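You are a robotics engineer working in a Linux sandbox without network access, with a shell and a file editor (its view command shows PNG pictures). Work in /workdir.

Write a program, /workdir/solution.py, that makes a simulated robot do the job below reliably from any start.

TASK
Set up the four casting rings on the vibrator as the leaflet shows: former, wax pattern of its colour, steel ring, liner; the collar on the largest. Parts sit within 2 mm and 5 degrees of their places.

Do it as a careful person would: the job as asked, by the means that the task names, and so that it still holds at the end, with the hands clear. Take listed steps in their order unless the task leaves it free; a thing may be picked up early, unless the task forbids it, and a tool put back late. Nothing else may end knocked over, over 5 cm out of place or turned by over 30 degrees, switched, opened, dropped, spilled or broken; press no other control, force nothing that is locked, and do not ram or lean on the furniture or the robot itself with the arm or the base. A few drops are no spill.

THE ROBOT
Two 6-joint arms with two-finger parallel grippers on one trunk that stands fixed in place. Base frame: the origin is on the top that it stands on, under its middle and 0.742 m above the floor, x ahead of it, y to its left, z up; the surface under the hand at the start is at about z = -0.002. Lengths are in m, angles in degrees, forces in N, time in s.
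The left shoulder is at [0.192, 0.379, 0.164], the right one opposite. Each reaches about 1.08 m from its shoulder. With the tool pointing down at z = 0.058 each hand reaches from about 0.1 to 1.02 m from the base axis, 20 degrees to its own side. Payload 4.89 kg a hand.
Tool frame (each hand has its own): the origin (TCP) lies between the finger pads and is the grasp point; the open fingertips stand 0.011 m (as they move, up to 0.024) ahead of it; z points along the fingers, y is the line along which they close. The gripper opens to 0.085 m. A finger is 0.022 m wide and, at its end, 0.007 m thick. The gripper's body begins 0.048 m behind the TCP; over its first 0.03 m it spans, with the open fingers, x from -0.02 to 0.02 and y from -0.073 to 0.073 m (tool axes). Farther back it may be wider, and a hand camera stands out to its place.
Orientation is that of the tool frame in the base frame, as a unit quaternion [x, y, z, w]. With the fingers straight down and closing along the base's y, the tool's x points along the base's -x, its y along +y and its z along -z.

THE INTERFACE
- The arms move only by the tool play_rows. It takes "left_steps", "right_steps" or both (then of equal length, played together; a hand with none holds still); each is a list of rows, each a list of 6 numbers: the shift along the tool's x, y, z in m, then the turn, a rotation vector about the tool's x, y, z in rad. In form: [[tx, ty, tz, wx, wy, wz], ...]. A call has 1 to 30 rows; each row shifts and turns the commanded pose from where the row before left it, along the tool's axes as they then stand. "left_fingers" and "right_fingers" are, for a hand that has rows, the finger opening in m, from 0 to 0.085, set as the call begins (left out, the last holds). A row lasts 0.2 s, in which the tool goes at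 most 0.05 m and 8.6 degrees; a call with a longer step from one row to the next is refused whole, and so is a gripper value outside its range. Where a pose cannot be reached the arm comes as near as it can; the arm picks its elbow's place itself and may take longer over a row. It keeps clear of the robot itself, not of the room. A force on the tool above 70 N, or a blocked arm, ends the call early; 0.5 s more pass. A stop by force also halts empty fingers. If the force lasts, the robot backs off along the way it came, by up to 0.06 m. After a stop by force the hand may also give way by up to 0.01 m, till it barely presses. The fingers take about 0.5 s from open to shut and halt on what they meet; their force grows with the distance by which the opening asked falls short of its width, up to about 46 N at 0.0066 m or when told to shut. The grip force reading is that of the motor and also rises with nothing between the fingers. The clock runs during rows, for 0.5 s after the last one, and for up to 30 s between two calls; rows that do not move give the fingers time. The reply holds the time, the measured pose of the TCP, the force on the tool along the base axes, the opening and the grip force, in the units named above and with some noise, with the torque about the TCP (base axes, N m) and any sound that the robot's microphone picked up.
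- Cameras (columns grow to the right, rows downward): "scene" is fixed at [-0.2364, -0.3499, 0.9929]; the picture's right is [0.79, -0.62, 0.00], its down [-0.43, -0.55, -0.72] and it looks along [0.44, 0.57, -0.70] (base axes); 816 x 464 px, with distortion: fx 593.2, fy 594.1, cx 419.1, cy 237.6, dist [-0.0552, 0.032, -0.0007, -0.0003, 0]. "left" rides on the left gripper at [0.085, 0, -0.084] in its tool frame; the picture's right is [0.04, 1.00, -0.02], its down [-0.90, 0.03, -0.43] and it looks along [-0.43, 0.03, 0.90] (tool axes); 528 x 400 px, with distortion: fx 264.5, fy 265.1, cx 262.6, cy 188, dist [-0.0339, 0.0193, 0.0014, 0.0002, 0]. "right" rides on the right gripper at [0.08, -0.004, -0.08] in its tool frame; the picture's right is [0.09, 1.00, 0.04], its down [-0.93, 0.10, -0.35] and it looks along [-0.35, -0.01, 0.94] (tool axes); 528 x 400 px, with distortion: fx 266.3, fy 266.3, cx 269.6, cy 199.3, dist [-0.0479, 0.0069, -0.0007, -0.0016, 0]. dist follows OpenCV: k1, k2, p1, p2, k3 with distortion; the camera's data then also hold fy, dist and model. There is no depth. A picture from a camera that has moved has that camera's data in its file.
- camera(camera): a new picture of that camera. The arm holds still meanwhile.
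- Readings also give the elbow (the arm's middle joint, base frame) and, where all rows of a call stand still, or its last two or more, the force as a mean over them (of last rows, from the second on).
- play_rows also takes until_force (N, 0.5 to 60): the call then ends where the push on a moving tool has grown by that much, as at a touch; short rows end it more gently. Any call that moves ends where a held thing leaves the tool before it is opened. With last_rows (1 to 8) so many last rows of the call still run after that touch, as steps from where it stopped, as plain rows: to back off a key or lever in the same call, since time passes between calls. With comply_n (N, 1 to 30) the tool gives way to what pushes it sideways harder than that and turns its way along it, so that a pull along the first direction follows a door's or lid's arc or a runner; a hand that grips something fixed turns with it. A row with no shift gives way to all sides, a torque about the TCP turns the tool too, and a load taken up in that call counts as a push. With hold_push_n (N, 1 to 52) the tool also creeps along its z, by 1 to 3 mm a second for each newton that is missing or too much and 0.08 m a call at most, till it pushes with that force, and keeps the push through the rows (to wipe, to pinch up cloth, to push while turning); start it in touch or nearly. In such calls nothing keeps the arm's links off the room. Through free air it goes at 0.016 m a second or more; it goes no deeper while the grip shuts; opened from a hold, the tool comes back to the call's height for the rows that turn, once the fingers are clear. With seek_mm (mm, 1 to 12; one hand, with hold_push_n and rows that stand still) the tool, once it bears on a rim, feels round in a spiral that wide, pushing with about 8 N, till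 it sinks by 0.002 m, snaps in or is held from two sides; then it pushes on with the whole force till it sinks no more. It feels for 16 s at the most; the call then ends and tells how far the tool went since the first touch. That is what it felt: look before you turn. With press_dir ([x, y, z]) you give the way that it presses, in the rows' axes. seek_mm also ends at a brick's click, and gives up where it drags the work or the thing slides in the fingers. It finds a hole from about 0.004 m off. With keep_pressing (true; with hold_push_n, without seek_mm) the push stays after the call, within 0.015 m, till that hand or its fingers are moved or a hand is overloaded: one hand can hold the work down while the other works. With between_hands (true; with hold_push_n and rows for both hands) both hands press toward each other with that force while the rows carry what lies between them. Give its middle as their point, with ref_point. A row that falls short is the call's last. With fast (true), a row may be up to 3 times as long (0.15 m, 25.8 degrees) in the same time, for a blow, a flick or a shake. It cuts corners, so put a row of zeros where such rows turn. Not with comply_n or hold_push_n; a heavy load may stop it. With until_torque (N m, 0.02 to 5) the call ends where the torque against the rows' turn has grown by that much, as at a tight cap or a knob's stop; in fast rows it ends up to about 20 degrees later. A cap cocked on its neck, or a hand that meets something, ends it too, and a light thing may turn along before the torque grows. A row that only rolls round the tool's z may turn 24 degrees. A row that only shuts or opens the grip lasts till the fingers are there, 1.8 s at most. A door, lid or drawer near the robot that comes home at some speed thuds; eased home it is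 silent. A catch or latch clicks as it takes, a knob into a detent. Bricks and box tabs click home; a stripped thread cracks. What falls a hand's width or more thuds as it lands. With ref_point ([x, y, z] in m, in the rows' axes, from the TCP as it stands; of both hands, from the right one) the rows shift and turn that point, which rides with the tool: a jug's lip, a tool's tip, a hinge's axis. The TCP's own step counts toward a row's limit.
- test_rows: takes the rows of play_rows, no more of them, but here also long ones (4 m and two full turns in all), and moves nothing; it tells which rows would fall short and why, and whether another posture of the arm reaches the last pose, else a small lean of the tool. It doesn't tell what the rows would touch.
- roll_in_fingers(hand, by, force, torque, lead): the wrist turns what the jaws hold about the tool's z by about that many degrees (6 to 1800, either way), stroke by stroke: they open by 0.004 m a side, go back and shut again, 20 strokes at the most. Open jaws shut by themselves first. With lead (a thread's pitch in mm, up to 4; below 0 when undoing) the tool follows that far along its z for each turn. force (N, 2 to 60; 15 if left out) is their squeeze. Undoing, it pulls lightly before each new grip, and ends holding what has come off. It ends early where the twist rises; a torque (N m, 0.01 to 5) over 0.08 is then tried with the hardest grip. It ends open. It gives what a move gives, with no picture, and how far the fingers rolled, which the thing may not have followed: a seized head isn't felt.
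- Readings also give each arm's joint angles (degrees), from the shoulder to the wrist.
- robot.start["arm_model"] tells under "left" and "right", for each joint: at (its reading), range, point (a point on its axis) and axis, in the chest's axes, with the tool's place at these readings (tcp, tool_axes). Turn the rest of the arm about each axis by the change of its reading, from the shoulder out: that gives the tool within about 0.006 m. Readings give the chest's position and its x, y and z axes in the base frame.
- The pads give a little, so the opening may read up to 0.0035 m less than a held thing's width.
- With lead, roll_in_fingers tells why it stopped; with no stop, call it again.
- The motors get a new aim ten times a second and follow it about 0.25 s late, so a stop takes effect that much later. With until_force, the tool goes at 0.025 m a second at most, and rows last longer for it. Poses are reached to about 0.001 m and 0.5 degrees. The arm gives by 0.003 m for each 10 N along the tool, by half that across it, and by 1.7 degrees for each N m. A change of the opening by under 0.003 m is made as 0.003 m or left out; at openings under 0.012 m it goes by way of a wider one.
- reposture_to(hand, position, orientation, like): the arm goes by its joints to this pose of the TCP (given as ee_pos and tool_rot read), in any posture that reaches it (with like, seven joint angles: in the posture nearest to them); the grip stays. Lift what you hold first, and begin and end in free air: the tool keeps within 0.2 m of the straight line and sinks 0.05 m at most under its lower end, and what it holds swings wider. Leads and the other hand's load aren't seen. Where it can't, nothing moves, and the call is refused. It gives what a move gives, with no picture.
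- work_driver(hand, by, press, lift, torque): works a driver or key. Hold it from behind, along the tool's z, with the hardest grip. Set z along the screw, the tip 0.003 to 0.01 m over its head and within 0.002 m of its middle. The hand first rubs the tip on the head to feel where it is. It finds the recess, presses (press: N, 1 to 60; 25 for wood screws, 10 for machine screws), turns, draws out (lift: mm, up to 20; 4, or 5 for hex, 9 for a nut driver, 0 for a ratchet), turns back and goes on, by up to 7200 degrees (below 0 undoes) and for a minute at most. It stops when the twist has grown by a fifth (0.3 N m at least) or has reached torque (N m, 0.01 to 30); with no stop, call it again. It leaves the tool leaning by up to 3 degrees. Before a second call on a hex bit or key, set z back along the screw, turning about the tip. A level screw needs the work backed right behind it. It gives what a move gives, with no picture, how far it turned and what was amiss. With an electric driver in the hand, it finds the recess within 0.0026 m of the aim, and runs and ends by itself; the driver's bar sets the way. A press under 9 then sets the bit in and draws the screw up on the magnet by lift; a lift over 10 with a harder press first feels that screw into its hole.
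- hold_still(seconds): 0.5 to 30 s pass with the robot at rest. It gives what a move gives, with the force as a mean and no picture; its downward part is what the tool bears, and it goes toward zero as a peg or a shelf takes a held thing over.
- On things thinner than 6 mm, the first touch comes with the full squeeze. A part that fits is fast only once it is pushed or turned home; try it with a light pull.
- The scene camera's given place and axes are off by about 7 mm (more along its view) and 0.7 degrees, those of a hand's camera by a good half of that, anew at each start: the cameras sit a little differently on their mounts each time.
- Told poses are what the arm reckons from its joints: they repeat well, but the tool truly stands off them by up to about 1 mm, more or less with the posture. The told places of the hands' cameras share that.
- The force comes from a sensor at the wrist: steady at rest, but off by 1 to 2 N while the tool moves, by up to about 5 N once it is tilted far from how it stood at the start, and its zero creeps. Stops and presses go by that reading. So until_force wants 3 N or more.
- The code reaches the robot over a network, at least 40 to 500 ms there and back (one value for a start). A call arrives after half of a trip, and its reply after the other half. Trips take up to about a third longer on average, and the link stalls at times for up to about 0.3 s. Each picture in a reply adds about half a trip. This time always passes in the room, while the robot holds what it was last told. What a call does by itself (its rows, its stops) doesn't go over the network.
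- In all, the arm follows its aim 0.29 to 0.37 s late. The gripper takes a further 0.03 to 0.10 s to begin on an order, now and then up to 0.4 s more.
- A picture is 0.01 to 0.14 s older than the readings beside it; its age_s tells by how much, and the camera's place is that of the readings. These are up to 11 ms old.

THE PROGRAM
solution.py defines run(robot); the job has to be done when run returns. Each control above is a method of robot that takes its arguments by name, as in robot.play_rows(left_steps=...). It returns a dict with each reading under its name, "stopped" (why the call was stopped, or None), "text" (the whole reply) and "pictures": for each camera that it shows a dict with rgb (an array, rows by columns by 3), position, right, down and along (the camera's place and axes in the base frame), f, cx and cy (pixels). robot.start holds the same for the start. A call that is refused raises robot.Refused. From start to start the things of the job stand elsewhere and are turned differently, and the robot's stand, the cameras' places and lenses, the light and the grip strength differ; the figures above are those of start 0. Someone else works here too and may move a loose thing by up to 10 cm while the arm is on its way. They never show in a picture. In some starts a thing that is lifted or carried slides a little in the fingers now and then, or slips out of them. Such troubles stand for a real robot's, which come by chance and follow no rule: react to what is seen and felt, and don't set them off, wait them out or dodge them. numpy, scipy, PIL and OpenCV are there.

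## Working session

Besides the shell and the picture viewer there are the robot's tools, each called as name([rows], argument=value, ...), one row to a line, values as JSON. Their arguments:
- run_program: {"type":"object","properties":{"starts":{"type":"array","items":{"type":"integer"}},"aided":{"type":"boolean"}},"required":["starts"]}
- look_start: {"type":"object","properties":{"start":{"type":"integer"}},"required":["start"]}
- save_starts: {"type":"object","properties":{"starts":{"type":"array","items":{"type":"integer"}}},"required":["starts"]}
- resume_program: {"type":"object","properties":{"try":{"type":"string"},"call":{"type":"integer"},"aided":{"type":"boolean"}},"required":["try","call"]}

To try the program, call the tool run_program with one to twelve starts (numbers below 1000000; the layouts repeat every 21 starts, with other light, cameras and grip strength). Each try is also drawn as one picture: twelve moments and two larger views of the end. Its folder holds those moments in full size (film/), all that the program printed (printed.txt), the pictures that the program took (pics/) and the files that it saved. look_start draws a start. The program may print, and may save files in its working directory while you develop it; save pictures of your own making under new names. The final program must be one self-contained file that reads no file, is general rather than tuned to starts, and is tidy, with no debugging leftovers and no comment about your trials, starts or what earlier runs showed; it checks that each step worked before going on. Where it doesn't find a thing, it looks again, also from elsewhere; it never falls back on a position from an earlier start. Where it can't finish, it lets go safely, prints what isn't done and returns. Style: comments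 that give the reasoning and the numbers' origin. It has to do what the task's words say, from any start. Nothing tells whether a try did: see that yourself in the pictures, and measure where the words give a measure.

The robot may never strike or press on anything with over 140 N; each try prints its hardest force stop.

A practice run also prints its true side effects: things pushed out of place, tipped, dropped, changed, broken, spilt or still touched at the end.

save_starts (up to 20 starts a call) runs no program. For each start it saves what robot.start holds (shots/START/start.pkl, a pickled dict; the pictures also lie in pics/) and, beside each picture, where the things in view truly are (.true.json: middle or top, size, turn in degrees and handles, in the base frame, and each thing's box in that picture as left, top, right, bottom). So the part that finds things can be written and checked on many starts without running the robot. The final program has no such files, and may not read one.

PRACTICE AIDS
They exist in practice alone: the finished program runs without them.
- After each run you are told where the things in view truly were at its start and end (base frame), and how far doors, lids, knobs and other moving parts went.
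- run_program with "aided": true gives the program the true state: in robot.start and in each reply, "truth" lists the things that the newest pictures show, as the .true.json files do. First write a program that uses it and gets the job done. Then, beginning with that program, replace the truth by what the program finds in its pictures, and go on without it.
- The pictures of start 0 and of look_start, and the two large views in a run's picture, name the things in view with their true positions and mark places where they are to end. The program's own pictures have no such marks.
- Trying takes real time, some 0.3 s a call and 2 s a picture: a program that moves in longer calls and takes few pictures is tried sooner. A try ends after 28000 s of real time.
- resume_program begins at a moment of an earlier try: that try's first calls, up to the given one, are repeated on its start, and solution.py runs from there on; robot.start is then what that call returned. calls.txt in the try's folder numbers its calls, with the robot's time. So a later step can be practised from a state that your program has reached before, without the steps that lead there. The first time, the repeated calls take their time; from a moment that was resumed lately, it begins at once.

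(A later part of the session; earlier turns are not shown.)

run_program(starts=[21,22,23,24,25,26,27,29,31,32,34,37])

```text
start 21: the program ran to its end; ended at 1191 s after 801 calls; force stops 0; side effects: none; picture: runs/019_start21/film.png
truly, at the start (base frame, m): red rubber former middle [0.433, 0.449, 0.008], turned -98.0 degrees; red wax pattern middle [0.357, 0.525, 0.027], turned -98.0 degrees; large casting ring middle [0.489, 0.262, 0.027], turned -115.0 degrees; large ring liner middle [0.311, 0.117, 0.025], turned -119.0 degrees; blue rubber former middle [0.23, 0.426, 0.008], turned -124.0 degrees; blue wax pattern middle [0.441, 0.511, 0.027], turned -98.0 degrees; medium casting ring middle [0.312, 0.194, 0.025], turned -95.0 degrees; medium ring liner middle [0.413, 0.177, 0.023], turned -97.0 degrees; green rubber former middle [0.516, 0.416, 0.008], turned -84.0 degrees; green wax pattern middle [0.315, 0.531, 0.027], turned -98.0 degrees; small casting ring middle [0.192, 0.287, 0.023], turned -70.0 degrees; small ring liner middle [0.449, 0.084, 0.022], turned -135.0 degrees; yellow rubber former middle [0.348, 0.469, 0.008], turned -102.0 degrees; yellow wax pattern middle [0.399, 0.519, 0.027], turned -98.0 degrees; mini casting ring middle [0.48, 0.173, 0.022], turned -80.0 degrees; orange overflow collar middle [0.506, 0.499, 0.01], turned 172.0 degrees
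truly, at the end (base frame, m): red rubber former middle [0.408, 0.361, 0.07], turned -98.0 degrees; red wax pattern middle [0.408, 0.36, 0.088], turned -98.0 degrees; large casting ring middle [0.408, 0.361, 0.094], turned -116.0 degrees; large ring liner middle [0.408, 0.361, 0.093], turned -118.0 degrees; blue rubber former middle [0.395, 0.273, 0.07], turned -125.0 degrees; blue wax pattern middle [0.395, 0.271, 0.088], turned -97.0 degrees; medium casting ring middle [0.396, 0.273, 0.093], turned -95.0 degrees; medium ring liner middle [0.396, 0.273, 0.091], turned -95.0 degrees; green rubber former middle [0.324, 0.373, 0.07], turned -84.0 degrees; green wax pattern middle [0.324, 0.373, 0.088], turned -98.0 degrees; small casting ring middle [0.324, 0.373, 0.091], turned -68.0 degrees; small ring liner middle [0.323, 0.372, 0.09], turned -134.0 degrees; yellow rubber former middle [0.312, 0.284, 0.07], turned -101.0 degrees; yellow wax pattern middle [0.312, 0.284, 0.088], turned -97.0 degrees; mini casting ring middle [0.312, 0.284, 0.09], turned -79.0 degrees; mini ring liner middle [0.311, 0.284, 0.088], turned -124.0 degrees

start 22: the program ran to its end; ended at 1203 s after 799 calls; force stops 0; side effects: none; picture: runs/019_start22/film.png
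truly, at the start (base frame, m): red rubber former middle [0.419, 0.51, 0.005], turned -93.0 degrees; red wax pattern middle [0.337, 0.58, 0.024], turned -93.0 degrees; large casting ring middle [0.492, 0.304, 0.024], turned -91.0 degrees; large ring liner middle [0.338, 0.183, 0.022], turned -89.0 degrees; blue rubber former middle [0.226, 0.499, 0.005], turned -93.0 degrees; blue wax pattern middle [0.422, 0.573, 0.024], turned -93.0 degrees; medium casting ring middle [0.356, 0.249, 0.022], turned -95.0 degrees; medium ring liner middle [0.408, 0.159, 0.021], turned -79.0 degrees; green rubber former middle [0.494, 0.47, 0.005], turned -86.0 degrees; green wax pattern middle [0.294, 0.582, 0.024], turned -93.0 degrees; small casting ring middle [0.185, 0.343, 0.021], turned -65.0 degrees; small ring liner middle [0.491, 0.222, 0.019], turned -119.0 degrees; yellow rubber former middle [0.328, 0.515, 0.005], turned -94.0 degrees; yellow wax pattern middle [0.379, 0.577, 0.024], turned -93.0 degrees; mini casting ring middle [0.422, 0.238, 0.019], turned -91.0 degrees; mini ring liner middle [0.212, 0.211, 0.017], turned -93.0 degrees
truly, at the end (base frame, m): red rubber former middle [0.402, 0.42, 0.067], turned -93.0 degrees; red wax pattern middle [0.402, 0.42, 0.086], turned -93.0 degrees; large casting ring middle [0.403, 0.42, 0.093], turned -91.0 degrees; large ring liner middle [0.403, 0.421, 0.091], turned -89.0 degrees; blue rubber former middle [0.396, 0.33, 0.067], turned -86.0 degrees; blue wax pattern middle [0.396, 0.328, 0.086], turned -93.0 degrees; medium casting ring middle [0.396, 0.33, 0.091], turned -95.0 degrees; medium ring liner middle [0.396, 0.33, 0.089], turned -81.0 degrees; green rubber former middle [0.316, 0.425, 0.067], turned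 -86.0 degrees; green wax pattern middle [0.317, 0.425, 0.086], turned -94.0 degrees; small casting ring middle [0.316, 0.425, 0.089], turned -96.0 degrees; small ring liner middle [0.316, 0.426, 0.088], turned -120.0 degrees; yellow rubber former middle [0.311, 0.336, 0.067], turned -94.0 degrees; yellow wax pattern middle [0.312, 0.336, 0.086], turned -93.0 degrees; mini casting ring middle [0.312, 0.335, 0.088], turned -91.0 degrees; mini ring liner middle [0.312, 0.336, 0.086], turned -93.0 degrees

start 23: the program ran to its end; ended at 1044 s after 735 calls; force stops 0; side effects: none; picture: runs/019_start23/film.png
truly, at the start (base frame, m): red rubber former middle [0.41, 0.484, 0.003], turned -95.0 degrees; red wax pattern middle [0.33, 0.556, 0.021], turned -95.0 degrees; large casting ring middle [0.494, 0.294, 0.021], turned -84.0 degrees; large ring liner middle [0.32, 0.149, 0.019], turned -102.0 degrees; blue rubber former middle [0.185, 0.44, 0.003], turned -121.0 degrees; blue wax pattern middle [0.412, 0.547, 0.021], turned -95.0 degrees; medium casting ring middle [0.209, 0.319, 0.019], turned -106.0 degrees; medium ring liner middle [0.385, 0.22, 0.017], turned -79.0 degrees; green rubber former middle [0.499, 0.438, 0.003], turned -116.0 degrees; green wax pattern middle [0.289, 0.559, 0.021], turned -95.0 degrees; small casting ring middle [0.262, 0.227, 0.017], turned -107.0 degrees; small ring liner middle [0.424, 0.099, 0.016], turned -104.0 degrees; yellow rubber former middle [0.315, 0.503, 0.003], turned -92.0 degrees; yellow wax pattern middle [0.371, 0.552, 0.021], turned -95.0 degrees; mini casting ring middle [0.458, 0.197, 0.016], turned -78.0 degrees; mini ring liner middle [0.204, 0.223, 0.014], turned -76.0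 degrees
truly, at the end (base frame, m): red rubber former middle [0.389, 0.394, 0.062], turned -94.0 degrees; red wax pattern middle [0.389, 0.394, 0.08], turned -94.0 degrees; large casting ring middle [0.389, 0.394, 0.086], turned -82.0 degrees; large ring liner middle [0.389, 0.393, 0.085], turned -102.0 degrees; blue rubber former middle [0.383, 0.308, 0.062], turned -122.0 degrees; blue wax pattern middle [0.382, 0.306, 0.08], turned -94.0 degrees; medium casting ring middle [0.383, 0.307, 0.085], turned -106.0 degrees; medium ring liner middle [0.383, 0.308, 0.083], turned -80.0 degrees; green rubber former middle [0.307, 0.4, 0.062], turned -114.0 degrees; green wax pattern middle [0.307, 0.401, 0.08], turned -95.0 degrees; small casting ring middle [0.308, 0.4, 0.083], turned -105.0 degrees; small ring liner middle [0.307, 0.4, 0.082], turned -105.0 degrees; yellow rubber former middle [0.3, 0.314, 0.062], turned -108.0 degrees; yellow wax pattern middle [0.301, 0.314, 0.08], turned -94.0 degrees; mini casting ring middle [0.301, 0.314, 0.082], turned -78.0 degrees; mini ring liner middle [0.3, 0.313, 0.08], turned -77.0 degrees

start 24: the program ran to its end; ended at 1330 s after 900 calls; force stops 0; side effects: wj pattern mini was dropped, not set down; picture: runs/019_start24/film.png
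truly, at the start (base frame, m): red rubber former middle [0.408, 0.465, 0.005], turned -96.0 degrees; red wax pattern middle [0.33, 0.538, 0.023], turned -96.0 degrees; large casting ring middle [0.479, 0.249, 0.022], turned -89.0 degrees; large ring liner middle [0.305, 0.127, 0.021], turned -101.0 degrees; blue rubber former middle [0.223, 0.465, 0.005], turned -106.0 degrees; blue wax pattern middle [0.411, 0.528, 0.023], turned -96.0 degrees; medium casting ring middle [0.307, 0.206, 0.021], turned -94.0 degrees; medium ring liner middle [0.395, 0.094, 0.019], turned -76.0 degrees; green rubber former middle [0.504, 0.445, 0.005], turned -97.0 degrees; green wax pattern middle [0.289, 0.542, 0.023], turned -96.0 degrees; small casting ring middle [0.185, 0.346, 0.019], turned -114.0 degrees; small ring liner middle [0.455, 0.178, 0.018], turned -100.0 degrees; yellow rubber former middle [0.299, 0.466, 0.005], turned -85.0 degrees; yellow wax pattern middle [0.37, 0.534, 0.023], turned -96.0 degrees; mini casting ring middle [0.372, 0.205, 0.018], turned -76.0 degrees; mini ring liner middle [0.176, 0.253, 0.016], turned -76.0 degrees
truly, at the end (base frame, m): red rubber former middle [0.385, 0.374, 0.064], turned -96.0 degrees; red wax pattern middle [0.385, 0.374, 0.081], turned -96.0 degrees; large casting ring middle [0.385, 0.373, 0.088], turned -91.0 degrees; large ring liner middle [0.385, 0.373, 0.086], turned -106.0 degrees; blue rubber former middle [0.376, 0.29, 0.064], turned -106.0 degrees; blue wax pattern middle [0.375, 0.288, 0.081], turned -96.0 degrees; medium casting ring middle [0.376, 0.29, 0.086], turned -95.0 degrees; medium ring liner middle [0.376, 0.289, 0.085], turned -76.0 degrees; green rubber former middle [0.304, 0.383, 0.064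], turned -97.0 degrees; green wax pattern middle [0.304, 0.383, 0.081], turned -96.0 degrees; small casting ring middle [0.304, 0.382, 0.085], turned -114.0 degrees; small ring liner middle [0.305, 0.382, 0.083], turned -99.0 degrees; yellow rubber former middle [0.295, 0.298, 0.064], turned -83.0 degrees; yellow wax pattern middle [0.237, 0.303, 0.0], turned 86.0 degrees; mini casting ring middle [0.295, 0.298, 0.083], turned -77.0 degrees; mini ring liner middle [0.295, 0.298, 0.082], turned -84.0 degrees

start 25: the program ran to its end; ended at 1154 s after 798 calls; force stops 0; side effects: none; picture: runs/019_start25/film.png
truly, at the start (base frame, m): red rubber former middle [0.521, 0.406, 0.005], turned -97.0 degrees; red wax pattern middle [0.351, 0.569, 0.022], turned -96.0 degrees; large casting ring middle [0.482, 0.268, 0.021], turned -114.0 degrees; large ring liner middle [0.325, 0.172, 0.02], turned -104.0 degrees; blue rubber former middle [0.244, 0.516, 0.005], turned -89.0 degrees; blue wax pattern middle [0.426, 0.56, 0.022], turned -96.0 degrees; medium casting ring middle [0.337, 0.239, 0.02], turned -94.0 degrees; medium ring liner middle [0.396, 0.244, 0.018], turned -101.0 degrees; green rubber former middle [0.459, 0.479, 0.005], turned -87.0 degrees; green wax pattern middle [0.313, 0.573, 0.022], turned -96.0 degrees; small casting ring middle [0.169, 0.311, 0.018], turned -86.0 degrees; small ring liner middle [0.448, 0.108, 0.017], turned -109.0 degrees; yellow rubber former middle [0.222, 0.435, 0.005], turned -112.0 degrees; yellow wax pattern middle [0.389, 0.565, 0.022], turned -96.0 degrees; mini casting ring middle [0.495, 0.34, 0.017], turned -110.0 degrees; mini ring liner middle [0.283, 0.245, 0.015], turned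 -80.0 degrees
truly, at the end (base frame, m): red rubber former middle [0.402, 0.404, 0.059], turned -97.0 degrees; red wax pattern middle [0.402, 0.403, 0.075], turned -96.0 degrees; large casting ring middle [0.401, 0.403, 0.081], turned -114.0 degrees; large ring liner middle [0.401, 0.403, 0.08], turned -106.0 degrees; blue rubber former middle [0.394, 0.324, 0.059], turned -91.0 degrees; blue wax pattern middle [0.393, 0.322, 0.075], turned -96.0 degrees; medium casting ring middle [0.394, 0.324, 0.08], turned -94.0 degrees; medium ring liner middle [0.394, 0.324, 0.079], turned -102.0 degrees; green rubber former middle [0.326, 0.411, 0.059], turned -92.0 degrees; green wax pattern middle [0.327, 0.411, 0.075], turned -97.0 degrees; small casting ring middle [0.327, 0.411, 0.079], turned -85.0 degrees; small ring liner middle [0.326, 0.411, 0.077], turned -108.0 degrees; yellow rubber former middle [0.318, 0.332, 0.059], turned -112.0 degrees; yellow wax pattern middle [0.318, 0.332, 0.075], turned -96.0 degrees; mini casting ring middle [0.318, 0.332, 0.077], turned -109.0 degrees; mini ring liner middle [0.318, 0.332, 0.076], turned -80.0 degrees

start 26: the program ran to its end; ended at 1428 s after 972 calls; force stops 0; side effects: none; picture: runs/019_start26/film.png
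truly, at the start (base frame, m): red rubber former middle [0.401, 0.376, 0.002], turned -97.0 degrees; red wax pattern middle [0.324, 0.451, 0.021], turned -97.0 degrees; large casting ring middle [0.456, 0.129, 0.02], turned -113.0 degrees; large ring liner middle [0.294, 0.054, 0.019], turned -91.0 degrees; blue rubber former middle [0.172, 0.386, 0.002], turned -105.0 degrees; blue wax pattern middle [0.405, 0.439, 0.021], turned -97.0 degrees; medium casting ring middle [0.3, 0.122, 0.019], turned -102.0 degrees; medium ring liner middle [0.368, 0.022, 0.017], turned -79.0 degrees; green rubber former middle [0.494, 0.359, 0.002], turned -93.0 degrees; green wax pattern middle [0.283, 0.456, 0.021], turned -97.0 degrees; small casting ring middle [0.136, 0.216, 0.017], turned -121.0 degrees; small ring liner middle [0.45, 0.059, 0.016], turned -84.0 degrees; yellow rubber former middle [0.257, 0.383, 0.002], turned -85.0 degrees; yellow wax pattern middle [0.365, 0.446, 0.021], turned -97.0 degrees; mini casting ring middle [0.444, 0.219, 0.016], turned -86.0 degrees; mini ring liner middle [0.176, 0.141, 0.014], turned -61.0 degrees
truly, at the end (base frame, m): red rubber former middle [0.377, 0.286, 0.062], turned -97.0 degrees; red wax pattern middle [0.377, 0.286, 0.079], turned -98.0 degrees; large casting ring middle [0.377, 0.286, 0.086], turned -114.0 degrees; large ring liner middle [0.377, 0.287, 0.084], turned -92.0 degrees; blue rubber former middle [0.366, 0.201, 0.062], turned -104.0 degrees; blue wax pattern middle [0.366, 0.2, 0.079], turned -97.0 degrees; medium casting ring middle [0.366, 0.201, 0.084], turned -102.0 degrees; medium ring liner middle [0.366, 0.201, 0.083], turned -84.0 degrees; green rubber former middle [0.295, 0.296, 0.062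], turned -93.0 degrees; green wax pattern middle [0.295, 0.297, 0.079], turned -95.0 degrees; small casting ring middle [0.296, 0.296, 0.083], turned -122.0 degrees; small ring liner middle [0.296, 0.296, 0.081], turned -85.0 degrees; yellow rubber former middle [0.284, 0.211, 0.062], turned -84.0 degrees; yellow wax pattern middle [0.284, 0.212, 0.079], turned -97.0 degrees; mini casting ring middle [0.284, 0.211, 0.081], turned -84.0 degrees; mini ring liner middle [0.284, 0.212, 0.08], turned -61.0 degrees

start 27: the program ran to its end; ended at 1164 s after 798 calls; force stops 0; side effects: none; picture: runs/019_start27/film.png
truly, at the start (base frame, m): red rubber former middle [0.407, 0.493, 0.004], turned -93.0 degrees; red wax pattern middle [0.325, 0.562, 0.022], turned -93.0 degrees; large casting ring middle [0.492, 0.316, 0.021], turned -97.0 degrees; large ring liner middle [0.254, 0.228, 0.02], turned -65.0 degrees; blue rubber former middle [0.209, 0.443, 0.004], turned -81.0 degrees; blue wax pattern middle [0.405, 0.557, 0.022], turned -93.0 degrees; medium casting ring middle [0.349, 0.223, 0.02], turned -84.0 degrees; medium ring liner middle [0.32, 0.148, 0.018], turned -113.0 degrees; green rubber former middle [0.482, 0.396, 0.004], turned -96.0 degrees; green wax pattern middle [0.286, 0.564, 0.022], turned -93.0 degrees; small casting ring middle [0.153, 0.347, 0.018], turned -95.0 degrees; small ring liner middle [0.486, 0.195, 0.017], turned -66.0 degrees; yellow rubber former middle [0.341, 0.482, 0.004], turned -92.0 degrees; yellow wax pattern middle [0.365, 0.56, 0.022], turned -93.0 degrees; mini casting ring middle [0.426, 0.209, 0.017], turned -93.0 degrees; mini ring liner middle [0.198, 0.153, 0.015], turned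 -83.0 degrees
truly, at the end (base frame, m): red rubber former middle [0.388, 0.401, 0.062], turned -93.0 degrees; red wax pattern middle [0.388, 0.401, 0.079], turned -93.0 degrees; large casting ring middle [0.389, 0.401, 0.085], turned -96.0 degrees; large ring liner middle [0.388, 0.401, 0.084], turned -67.0 degrees; blue rubber former middle [0.384, 0.317, 0.062], turned -80.0 degrees; blue wax pattern middle [0.384, 0.316, 0.079], turned -93.0 degrees; medium casting ring middle [0.384, 0.318, 0.084], turned -89.0 degrees; medium ring liner middle [0.385, 0.317, 0.082], turned -113.0 degrees; green rubber former middle [0.308, 0.405, 0.062], turned -97.0 degrees; green wax pattern middle [0.309, 0.405, 0.079], turned -93.0 degrees; small casting ring middle [0.309, 0.405, 0.082], turned -95.0 degrees; small ring liner middle [0.309, 0.405, 0.081], turned -67.0 degrees; yellow rubber former middle [0.304, 0.321, 0.062], turned -92.0 degrees; yellow wax pattern middle [0.305, 0.321, 0.079], turned -93.0 degrees; mini casting ring middle [0.305, 0.321, 0.081], turned -93.0 degrees; mini ring liner middle [0.305, 0.321, 0.079], turned -81.0 degrees

start 29: the program ran to its end; ended at 1179 s after 744 calls; force stops 0; side effects: none; picture: runs/019_start29/film.png
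truly, at the start (base frame, m): red rubber former middle [0.408, 0.465, 0.004], turned -97.0 degrees; red wax pattern middle [0.33, 0.539, 0.023], turned -97.0 degrees; large casting ring middle [0.449, 0.194, 0.023], turned -97.0 degrees; large ring liner middle [0.275, 0.208, 0.021], turned -96.0 degrees; blue rubber former middle [0.202, 0.495, 0.004], turned -82.0 degrees; blue wax pattern middle [0.414, 0.528, 0.023], turned -97.0 degrees; medium casting ring middle [0.2, 0.294, 0.021], turned -82.0 degrees; medium ring liner middle [0.34, 0.131, 0.019], turned -120.0 degrees; green rubber former middle [0.483, 0.407, 0.004], turned -85.0 degrees; green wax pattern middle [0.289, 0.544, 0.023], turned -97.0 degrees; small casting ring middle [0.179, 0.227, 0.019], turned -105.0 degrees; small ring liner middle [0.459, 0.127, 0.018], turned -96.0 degrees; yellow rubber former middle [0.338, 0.464, 0.004], turned -102.0 degrees; yellow wax pattern middle [0.372, 0.534, 0.023], turned -97.0 degrees; mini casting ring middle [0.357, 0.195, 0.018], turned -123.0 degrees; mini ring liner middle [0.161, 0.14, 0.016], turned -128.0 degrees
truly, at the end (base frame, m): red rubber former middle [0.386, 0.376, 0.065], turned -96.0 degrees; red wax pattern middle [0.386, 0.376, 0.083], turned -96.0 degrees; large casting ring middle [0.387, 0.376, 0.09], turned -97.0 degrees; large ring liner middle [0.386, 0.376, 0.088], turned -95.0 degrees; blue rubber former middle [0.375, 0.289, 0.065], turned -83.0 degrees; blue wax pattern middle [0.375, 0.287, 0.083], turned -97.0 degrees; medium casting ring middle [0.375, 0.289, 0.088], turned -81.0 degrees; medium ring liner middle [0.375, 0.289, 0.087], turned -120.0 degrees; green rubber former middle [0.302, 0.386, 0.065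], turned -85.0 degrees; green wax pattern middle [0.303, 0.386, 0.083], turned -97.0 degrees; small casting ring middle [0.303, 0.386, 0.087], turned -105.0 degrees; small ring liner middle [0.303, 0.386, 0.085], turned -97.0 degrees; yellow rubber former middle [0.292, 0.298, 0.065], turned -116.0 degrees; yellow wax pattern middle [0.292, 0.298, 0.083], turned -97.0 degrees; mini casting ring middle [0.292, 0.298, 0.085], turned -125.0 degrees; mini ring liner middle [0.292, 0.298, 0.084], turned -130.0 degrees

start 31: the program ran to its end; ended at 3489 s after 2492 calls; force stops 0; side effects: none; picture: runs/019_start31/film.png
truly, at the start (base frame, m): red rubber former middle [0.512, 0.394, 0.006], turned -73.0 degrees; red wax pattern middle [0.365, 0.551, 0.023], turned -98.0 degrees; large casting ring middle [0.487, 0.25, 0.022], turned -89.0 degrees; large ring liner middle [0.338, 0.132, 0.021], turned -105.0 degrees; blue rubber former middle [0.225, 0.496, 0.006], turned -119.0 degrees; blue wax pattern middle [0.438, 0.54, 0.023], turned -98.0 degrees; medium casting ring middle [0.347, 0.23, 0.021], turned -126.0 degrees; medium ring liner middle [0.424, 0.16, 0.019], turned -87.0 degrees; green rubber former middle [0.518, 0.465, 0.006], turned -98.0 degrees; green wax pattern middle [0.328, 0.556, 0.023], turned -98.0 degrees; small casting ring middle [0.188, 0.252, 0.019], turned -87.0 degrees; small ring liner middle [0.499, 0.137, 0.018], turned -135.0 degrees; yellow rubber former middle [0.228, 0.39, 0.006], turned -66.0 degrees; yellow wax pattern middle [0.401, 0.547, 0.023], turned -98.0 degrees; mini casting ring middle [0.473, 0.331, 0.018], turned -119.0 degrees; mini ring liner middle [0.177, 0.163, 0.017],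 turned -62.0 degrees
truly, at the end (base frame, m): red rubber former middle [0.408, 0.383, 0.06], turned -73.0 degrees; red wax pattern middle [0.409, 0.384, 0.076], turned -98.0 degrees; large casting ring middle [0.409, 0.383, 0.082], turned -88.0 degrees; large ring liner middle [0.409, 0.383, 0.08], turned -103.0 degrees; blue rubber former middle [0.398, 0.306, 0.06], turned -173.0 degrees; blue wax pattern middle [0.398, 0.304, 0.076], turned -98.0 degrees; medium casting ring middle [0.398, 0.305, 0.08], turned -127.0 degrees; medium ring liner middle [0.398, 0.305, 0.079], turned -86.0 degrees; green rubber former middle [0.335, 0.393, 0.06], turned -98.0 degrees; green wax pattern middle [0.335, 0.394, 0.076], turned -97.0 degrees; small casting ring middle [0.336, 0.394, 0.079], turned 26.0 degrees; small ring liner middle [0.335, 0.393, 0.077], turned -132.0 degrees; yellow rubber former middle [0.324, 0.316, 0.06], turned -67.0 degrees; yellow wax pattern middle [0.324, 0.315, 0.076], turned -98.0 degrees; mini casting ring middle [0.324, 0.316, 0.077], turned -119.0 degrees; mini ring liner middle [0.324, 0.316, 0.076], turned -63.0 degrees

start 32: the program ran to its end; ended at 1180 s after 814 calls; force stops 0; side effects: none; picture: runs/019_start32/film.png
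truly, at the start (base frame, m): red rubber former middle [0.394, 0.522, 0.008], turned -92.0 degrees; red wax pattern middle [0.311, 0.591, 0.027], turned -92.0 degrees; large casting ring middle [0.458, 0.308, 0.026], turned -77.0 degrees; large ring liner middle [0.323, 0.174, 0.025], turned -99.0 degrees; blue rubber former middle [0.199, 0.468, 0.008], turned -80.0 degrees; blue wax pattern middle [0.393, 0.586, 0.027], turned -92.0 degrees; medium casting ring middle [0.32, 0.258, 0.025], turned -98.0 degrees; medium ring liner middle [0.399, 0.196, 0.023], turned -99.0 degrees; green rubber former middle [0.461, 0.432, 0.008], turned -88.0 degrees; green wax pattern middle [0.271, 0.593, 0.027], turned -92.0 degrees; small casting ring middle [0.186, 0.367, 0.023], turned -117.0 degrees; small ring liner middle [0.443, 0.127, 0.022], turned -114.0 degrees; yellow rubber former middle [0.293, 0.537, 0.008], turned -89.0 degrees; yellow wax pattern middle [0.352, 0.589, 0.027], turned -92.0 degrees; mini casting ring middle [0.388, 0.258, 0.022], turned -101.0 degrees; mini ring liner middle [0.234, 0.256, 0.02], turned -70.0 degrees
truly, at the end (base frame, m): red rubber former middle [0.376, 0.431, 0.068], turned -92.0 degrees; red wax pattern middle [0.376, 0.43, 0.085], turned -93.0 degrees; large casting ring middle [0.376, 0.431, 0.092], turned -76.0 degrees; large ring liner middle [0.376, 0.43, 0.09], turned 16.0 degrees; blue rubber former middle [0.373, 0.345, 0.068], turned -111.0 degrees; blue wax pattern middle [0.373, 0.343, 0.085], turned -93.0 degrees; medium casting ring middle [0.373, 0.345, 0.09], turned -99.0 degrees; medium ring liner middle [0.372, 0.345, 0.089], turned -100.0 degrees; green rubber former middle [0.294, 0.434, 0.068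], turned -88.0 degrees; green wax pattern middle [0.294, 0.434, 0.085], turned -90.0 degrees; small casting ring middle [0.294, 0.434, 0.089], turned -115.0 degrees; small ring liner middle [0.294, 0.435, 0.087], turned -113.0 degrees; yellow rubber former middle [0.291, 0.349, 0.068], turned -91.0 degrees; yellow wax pattern middle [0.291, 0.349, 0.085], turned -93.0 degrees; mini casting ring middle [0.291, 0.349, 0.087], turned -101.0 degrees; mini ring liner middle [0.291, 0.35, 0.085], turned -69.0 degrees

start 34: the program ran to its end; ended at 1100 s after 796 calls; force stops 0; side effects: none; picture: runs/019_start34/film.png
truly, at the start (base frame, m): red rubber former middle [0.497, 0.352, 0.004], turned -89.0 degrees; red wax pattern middle [0.365, 0.556, 0.021], turned -97.0 degrees; large casting ring middle [0.499, 0.264, 0.02], turned -97.0 degrees; large ring liner middle [0.248, 0.24, 0.019], turned -111.0 degrees; blue rubber former middle [0.262, 0.511, 0.004], turned -83.0 degrees; blue wax pattern middle [0.438, 0.546, 0.021], turned -97.0 degrees; medium casting ring middle [0.232, 0.354, 0.019], turned -84.0 degrees; medium ring liner middle [0.393, 0.163, 0.017], turned -103.0 degrees; green rubber former middle [0.493, 0.467, 0.004], turned -81.0 degrees; green wax pattern middle [0.328, 0.56, 0.021], turned -97.0 degrees; small casting ring middle [0.311, 0.222, 0.017], turned -116.0 degrees; small ring liner middle [0.512, 0.113, 0.016], turned -83.0 degrees; yellow rubber former middle [0.367, 0.497, 0.004], turned -120.0 degrees; yellow wax pattern middle [0.401, 0.552, 0.021], turned -97.0 degrees; mini casting ring middle [0.405, 0.213, 0.016], turned -97.0 degrees; mini ring liner middle [0.146, 0.219, 0.014], turned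 -90.0 degrees
truly, at the end (base frame, m): red rubber former middle [0.41, 0.389, 0.057], turned -87.0 degrees; red wax pattern middle [0.41, 0.389, 0.073], turned -97.0 degrees; large casting ring middle [0.411, 0.389, 0.079], turned -97.0 degrees; large ring liner middle [0.411, 0.389, 0.078], turned -112.0 degrees; blue rubber former middle [0.402, 0.312, 0.057], turned -83.0 degrees; blue wax pattern middle [0.402, 0.31, 0.073], turned -96.0 degrees; medium casting ring middle [0.402, 0.312, 0.078], turned -82.0 degrees; medium ring liner middle [0.402, 0.312, 0.076], turned -104.0 degrees; green rubber former middle [0.338, 0.397, 0.057], turned -82.0 degrees; green wax pattern middle [0.338, 0.397, 0.073], turned -96.0 degrees; small casting ring middle [0.338, 0.397, 0.076], turned -116.0 degrees; small ring liner middle [0.338, 0.396, 0.075], turned -85.0 degrees; yellow rubber former middle [0.329, 0.319, 0.057], turned -120.0 degrees; yellow wax pattern middle [0.329, 0.319, 0.073], turned -96.0 degrees; mini casting ring middle [0.329, 0.319, 0.075], turned -96.0 degrees; mini ring liner middle [0.329, 0.319, 0.074], turned -92.0 degrees

start 37: the program ran to its end; ended at 1445 s after 816 calls; force stops 0; side effects: none; picture: runs/019_start37/film.png
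truly, at the start (base frame, m): red rubber former middle [0.347, 0.527, 0.001], turned -85.0 degrees; red wax pattern middle [0.262, 0.591, 0.019], turned -87.0 degrees; large casting ring middle [0.452, 0.3, 0.018], turned -71.0 degrees; large ring liner middle [0.301, 0.198, 0.017], turned -87.0 degrees; blue rubber former middle [0.152, 0.526, 0.001], turned -88.0 degrees; blue wax pattern middle [0.342, 0.593, 0.019], turned -87.0 degrees; medium casting ring middle [0.278, 0.259, 0.017], turned -85.0 degrees; medium ring liner middle [0.37, 0.171, 0.015], turned -77.0 degrees; green rubber former middle [0.423, 0.503, 0.001], turned -87.0 degrees; green wax pattern middle [0.222, 0.589, 0.019], turned -87.0 degrees; small casting ring middle [0.156, 0.244, 0.015], turned -107.0 degrees; small ring liner middle [0.439, 0.189, 0.014], turned -109.0 degrees; yellow rubber former middle [0.28, 0.516, 0.001], turned -87.0 degrees; yellow wax pattern middle [0.302, 0.592, 0.019], turned -87.0 degrees; mini casting ring middle [0.379, 0.254, 0.014], turned -90.0 degrees; mini ring liner middle [0.223, 0.206, 0.012], turned -111.0 degrees
truly, at the end (base frame, m): red rubber former middle [0.339, 0.436, 0.059], turned -85.0 degrees; red wax pattern middle [0.339, 0.436, 0.076], turned -87.0 degrees; large casting ring middle [0.339, 0.436, 0.083], turned -71.0 degrees; large ring liner middle [0.338, 0.436, 0.081], turned -87.0 degrees; blue rubber former middle [0.344, 0.352, 0.059], turned -88.0 degrees; blue wax pattern middle [0.344, 0.35, 0.076], turned -87.0 degrees; medium casting ring middle [0.343, 0.352, 0.081], turned -84.0 degrees; medium ring liner middle [0.344, 0.352, 0.08], turned -77.0 degrees; green rubber former middle [0.26, 0.433, 0.059],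 turned 6.0 degrees; green wax pattern middle [0.26, 0.433, 0.076], turned -88.0 degrees; small casting ring middle [0.26, 0.433, 0.08], turned -108.0 degrees; small ring liner middle [0.26, 0.433, 0.078], turned -108.0 degrees; yellow rubber former middle [0.264, 0.349, 0.059], turned -177.0 degrees; yellow wax pattern middle [0.264, 0.349, 0.076], turned -88.0 degrees; mini casting ring middle [0.264, 0.349, 0.078], turned -89.0 degrees; mini ring liner middle [0.264, 0.349, 0.077], turned -96.0 degrees
```

```bash
cd /workdir; cat > rep.sh <<'E'
#!/bin/bash
for d in runs/$1_start*; do echo "## ${d#*_}"; grep -E "^(The|real|Not|All|Back|Look|Draw|Trace|  SEARCH|  PRACT|  LOOSE)|missing \['|lost: \['|lean [1-9]+[0-9]*->|insert False" $d/out.txt | uniq | cut -c1-${2:-110}; done
E
bash rep.sh 019
```

```text
## start21
The mini yellow former: it is not where it was seen.
  LOOSE
  SEARCH#0 mini yellow former True placed False [295. 483.   6.] 0  cpu 4
All four casting rings are set up.
real 1310 cpu 135 calls 801 views 138
## start22
The medium blue former: it is not where it was seen.
  LOOSE
  SEARCH#0 medium blue former True placed False [229. 414.   3.] 0  cpu 5
All four casting rings are set up.
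real 1290 cpu 155 calls 799 views 138
## start23
All four casting rings are set up.
real 1210 cpu 148 calls 735 views 123
## start24
The large steel ring: it slipped out of the fingers.
  SEARCH#0 large steel ring True placed False [484. 263.  22.] 0  cpu 6
The large white liner: it is not where it was seen.
  LOOSE
  SEARCH#1 large white liner True placed False [399. 146.  21.] 0  cpu 6
All four casting rings are set up.
real 1405 cpu 176 calls 900 views 150
## start25
The small green former: it slipped out of the fingers.
  SEARCH#0 small green former True placed False [459. 479.   3.] 0  cpu 4
All four casting rings are set up.
real 1327 cpu 134 calls 798 views 138
## start26
All four casting rings are set up.
real 1452 cpu 154 calls 972 views 123
## start27
The large red former: it is not where it was seen.
  LOOSE
  SEARCH#0 large red former True placed False [379. 505.   2.] 0  cpu 4
All four casting rings are set up.
real 1274 cpu 135 calls 798 views 138
## start29
All four casting rings are set up.
real 1301 cpu 149 calls 744 views 123
## start31
  insert False #0 height 4.4 mouth 4.5 stops [('row 4 ', 0.0806)]
  insert False #1 height 4.6 mouth 4.5 stops [('row 4 ', 0.0808)]
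  insert False #2 height 4.6 mouth 4.5 stops [('row 5 ', 0.0808)]
  insert False #3 height 4.5 mouth 4.5 stops [('row 4 ', 0.0808)]
  insert False #4 height 4.6 mouth 4.5 stops [('row 4 ', 0.0808)]
  insert False #5 height 4.7 mouth 4.5 stops [('row 4 ', 0.0809)]
  insert False #6 height 4.8 mouth 4.5 stops [('row 4 ', 0.081)]
  insert False #7 height 4.8 mouth 4.5 stops [('row 4 ', 0.0809)]
The medium blue former: it does not go in.
  SEARCH#0 medium blue former True placed False [225. 495.   4.] 0  cpu 6
  insert False #0 height 3.9 mouth 4.5 stops [('row 4 ', 0.0805)]
  insert False #1 height 3.8 mouth 4.5 stops [('row 4 ', 0.0804)]
  insert False #2 height 4.1 mouth 4.5 stops [('row 5 ', 0.0807)]
  insert False #3 height 3.9 mouth 4.5 stops [('row 4 ', 0.0805)]
  insert False #4 height 4.1 mouth 4.5 stops [('row 4 ', 0.0807)]
  insert False #5 height 3.9 mouth 4.5 stops [('row 4 ', 0.0805)]
  insert False #6 height 4.1 mouth 4.5 stops [('row 4 ', 0.0806)]
  insert False #7 height 4.0 mouth 4.5 stops [('row 4 ', 0.0806)]
The medium blue former: it does not go in.
  SEARCH#1 medium blue former True placed False [226. 496.   4.] 0  cpu 5
  insert False #0 height 2.9 mouth 4.5 stops [('row 4 ', 0.0804), ('row 2 ', 0.0804)]
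  insert False #1 height 2.8 mouth 4.5 stops [('row 5 ', 0.0803), ('row 2 ', 0.0803)]
  insert False #2 height 3.1 mouth 4.5 stops [('row 4 ', 0.0806), ('row 2 ', 0.0806)]
  insert False #3 height 3.0 mouth 4.5 stops [('row 4 ', 0.0804), ('row 2 ', 0.0804)]
  insert False #4 height 2.8 mouth 4.5 stops [('row 5 ', 0.0802), ('row 2 ', 0.0802)]
  insert False #5 height 2.8 mouth 4.5 stops [('row 4 ', 0.0802), ('row 2 ', 0.0802)]
  insert False #6 height 3.1 mouth 4.5 stops [('row 4 ', 0.0805), ('row 2 ', 0.0805)]
  insert False #7 height 3.0 mouth 4.5 stops [('row 4 ', 0.0804), ('row 2 ', 0.0804)]
The medium blue former: it does not go in.
  SEARCH#2 medium blue former True placed False [225. 495.   4.] 0  cpu 6
  insert False #0 height 3.7 mouth 4.5 stops [('row 4 ', 0.0805)]
  insert False #1 height 3.6 mouth 4.5 stops [('row 4 ', 0.0803)]
  insert False #2 height 3.6 mouth 4.5 stops [('row 4 ', 0.0803)]
  insert False #3 height 3.5 mouth 4.5 stops [('row 4 ', 0.0806), ('row 3 ', 0.0806)]
  insert False #4 height 3.7 mouth 4.5 stops [('row 4 ', 0.0806), ('row 3 ', 0.0808)]
  insert False #5 height 3.3 mouth 4.5 stops [('row 4 ', 0.0804), ('row 2 ', 0.0804)]
  insert False #6 height 3.3 mouth 4.5 stops [('row 4 ', 0.0804), ('row 3 ', 0.0804)]
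  insert False #7 height 3.5 mouth 4.5 stops [('row 4 ', 0.0806), ('row 3 ', 0.0806)]
The medium blue former: it does not go in.
  SEARCH#3 medium blue former True placed False [226. 495.   4.] 0  cpu 5
  insert False #0 height 3.3 mouth 4.5 stops [('row 4 ', 0.0804), ('row 3 ', 0.0804)]
  insert False #1 height 3.4 mouth 4.5 stops [('row 4 ', 0.0805), ('row 3 ', 0.0805)]
  insert False #2 height 3.4 mouth 4.5 stops [('row 4 ', 0.0805), ('row 3 ', 0.0805)]
  insert False #3 height 3.6 mouth 4.5 stops [('row 4 ', 0.0806)]
  insert False #4 height 3.7 mouth 4.5 stops [('row 4 ', 0.0808)]
  insert False #5 height 3.5 mouth 4.5 stops [('row 4 ', 0.0805)]
  insert False #6 height 3.4 mouth 4.5 stops [('row 4 ', 0.0804), ('row 3 ', 0.0804)]
  insert False #7 height 3.3 mouth 4.5 stops [('row 5 ', 0.0803), ('row 2 ', 0.0803)]
The medium blue former: it does not go in.
  SEARCH#4 medium blue former True placed False [226. 496.   4.] 0  cpu 5
  insert False #0 height 3.3 mouth 4.5 stops [('row 4 ', 0.0803), ('row 2 ', 0.0803)]
  insert False #1 height 3.4 mouth 4.5 stops [('row 4 ', 0.0804), ('row 3 ', 0.0805)]
  insert False #2 height 3.4 mouth 4.5 stops [('row 4 ', 0.0804), ('row 3 ', 0.0804)]
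  insert False #3 height 3.6 mouth 4.5 stops [('row 4 ', 0.0806)]
  insert False #4 height 3.6 mouth 4.5 stops [('row 4 ', 0.0806)]
  insert False #5 height 3.5 mouth 4.5 stops [('row 4 ', 0.0804), ('row 3 ', 0.0804)]
  insert False #6 height 3.6 mouth 4.5 stops [('row 5 ', 0.0805)]
  insert False #7 height 3.5 mouth 4.5 stops [('row 5 ', 0.0804), ('row 3 ', 0.0804)]
The medium blue former: it does not go in.
The small steel ring: it slipped out of the fingers.
  SEARCH#5 small steel ring True placed False [216. 289.  14.] 90  cpu 11
== small steel ring left w 34.3 tilt 45 pinch 4 lean 90->0 yaw 51->52 call 1299 t 1829.0
  SEARCH#6 medium blue former True placed False [227. 497.   4.] 0  cpu 5
  insert False #0 height 2.8 mouth 4.5 stops [('row 4 ', 0.0803), ('row 2 ', 0.0803)]
  insert False #1 height 2.9 mouth 4.5 stops [('row 4 ', 0.0804), ('row 2 ', 0.0804)]
  insert False #2 height 2.7 mouth 4.5 stops [('row 4 ', 0.0803), ('row 2 ', 0.0803)]
  insert False #3 height 2.8 mouth 4.5 stops [('row 4 ', 0.0802), ('row 2 ', 0.0802)]
  insert False #4 height 3.0 mouth 4.5 stops [('row 4 ', 0.0804), ('row 2 ', 0.0804)]
  insert False #5 height 2.8 mouth 4.5 stops [('row 4 ', 0.0804), ('row 2 ', 0.0804)]
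  insert False #6 height 3.1 mouth 4.5 stops [('row 4 ', 0.0804), ('row 2 ', 0.0805)]
  insert False #7 height 2.9 mouth 4.5 stops [('row 4 ', 0.0804), ('row 2 ', 0.0804)]
The medium blue former: it does not go in.
  SEARCH#7 medium blue former True placed False [227. 496.   4.] 0  cpu 5
  insert False #0 height 2.8 mouth 4.5 stops [('row 4 ', 0.0803), ('row 2 ', 0.0803)]
  insert False #1 height 2.8 mouth 4.5 stops [('row 4 ', 0.0803), ('row 2 ', 0.0802)]
  insert False #2 height 2.7 mouth 4.5 stops [('row 4 ', 0.0803), ('row 2 ', 0.0803)]
  insert False #3 height 3.0 mouth 4.5 stops [('row 4 ', 0.0805), ('row 2 ', 0.0805)]
  insert False #4 height 2.9 mouth 4.5 stops [('row 4 ', 0.0804), ('row 2 ', 0.0805)]
  insert False #5 height 3.1 mouth 4.5 stops [('row 4 ', 0.0805), ('row 2 ', 0.0805)]
  insert False #6 height 3.0 mouth 4.5 stops [('row 5 ', 0.0805), ('row 2 ', 0.0805)]
  insert False #7 height 2.7 mouth 4.5 stops [('row 5 ', 0.0802), ('row 2 ', 0.0802)]
The medium blue former: it does not go in.
  SEARCH#8 medium blue former True placed False [228. 496.   4.] 0  cpu 6
  insert False #0 height 2.8 mouth 4.5 stops [('row 4 ', 0.0802), ('row 2 ', 0.0802)]
  insert False #1 height 2.7 mouth 4.5 stops [('row 4 ', 0.0802), ('row 2 ', 0.0802)]
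  insert False #2 height 2.9 mouth 4.5 stops [('row 4 ', 0.0804), ('row 2 ', 0.0804)]
  insert False #3 height 2.8 mouth 4.5 stops [('row 5 ', 0.0803), ('row 2 ', 0.0803)]
  insert False #4 height 3.1 mouth 4.5 stops [('row 4 ', 0.0807), ('row 2 ', 0.0807)]
  insert False #5 height 2.6 mouth 4.5 stops [('row 4 ', 0.0801), ('row 2 ', 0.0801)]
  insert False #6 height 3.0 mouth 4.5 stops [('row 4 ', 0.0803), ('row 2 ', 0.0803)]
  REVIEW lost: ['large steel ring', 'large white liner', 'large orange collar']
  SEARCH#9 large steel ring True placed True [408. 384.  81.] 0  cpu 50
  SEARCH#10 large white liner False placed False False False  cpu 55
The large white liner: it cannot be found.
  REVIEW lost: ['large steel ring']
Not in place: large steel ring, large white liner, large orange collar.
real 3673 cpu 399 calls 2492 views 387
## start32
  insert False #0 height 5.5 mouth 8.1 stops [('row 5 ', 0.1103), ('row 3 ', 0.1099)]
The large white liner: it slipped out of the fingers.
  SEARCH#0 large white liner True placed False [408. 224.  22.] 90  cpu 6
== large white liner left w 46.5 tilt 45 pinch 0 lean 90->0 yaw 24->42 call 729 t 1049.3
All four casting rings are set up.
real 1292 cpu 149 calls 814 views 136
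## start34
The mini white liner: it is not where it was seen.
  LOOSE
  SEARCH#0 mini white liner True placed False [197. 137.  15.] 0  cpu 7
All four casting rings are set up.
real 1310 cpu 157 calls 796 views 137
## start37
The small green former: it is not where it was seen.
  LOOSE
  SEARCH#0 small green former True placed False [453. 442.  -1.] 0  cpu 4
All four casting rings are set up.
real 1422 cpu 130 calls 816 views 138
```

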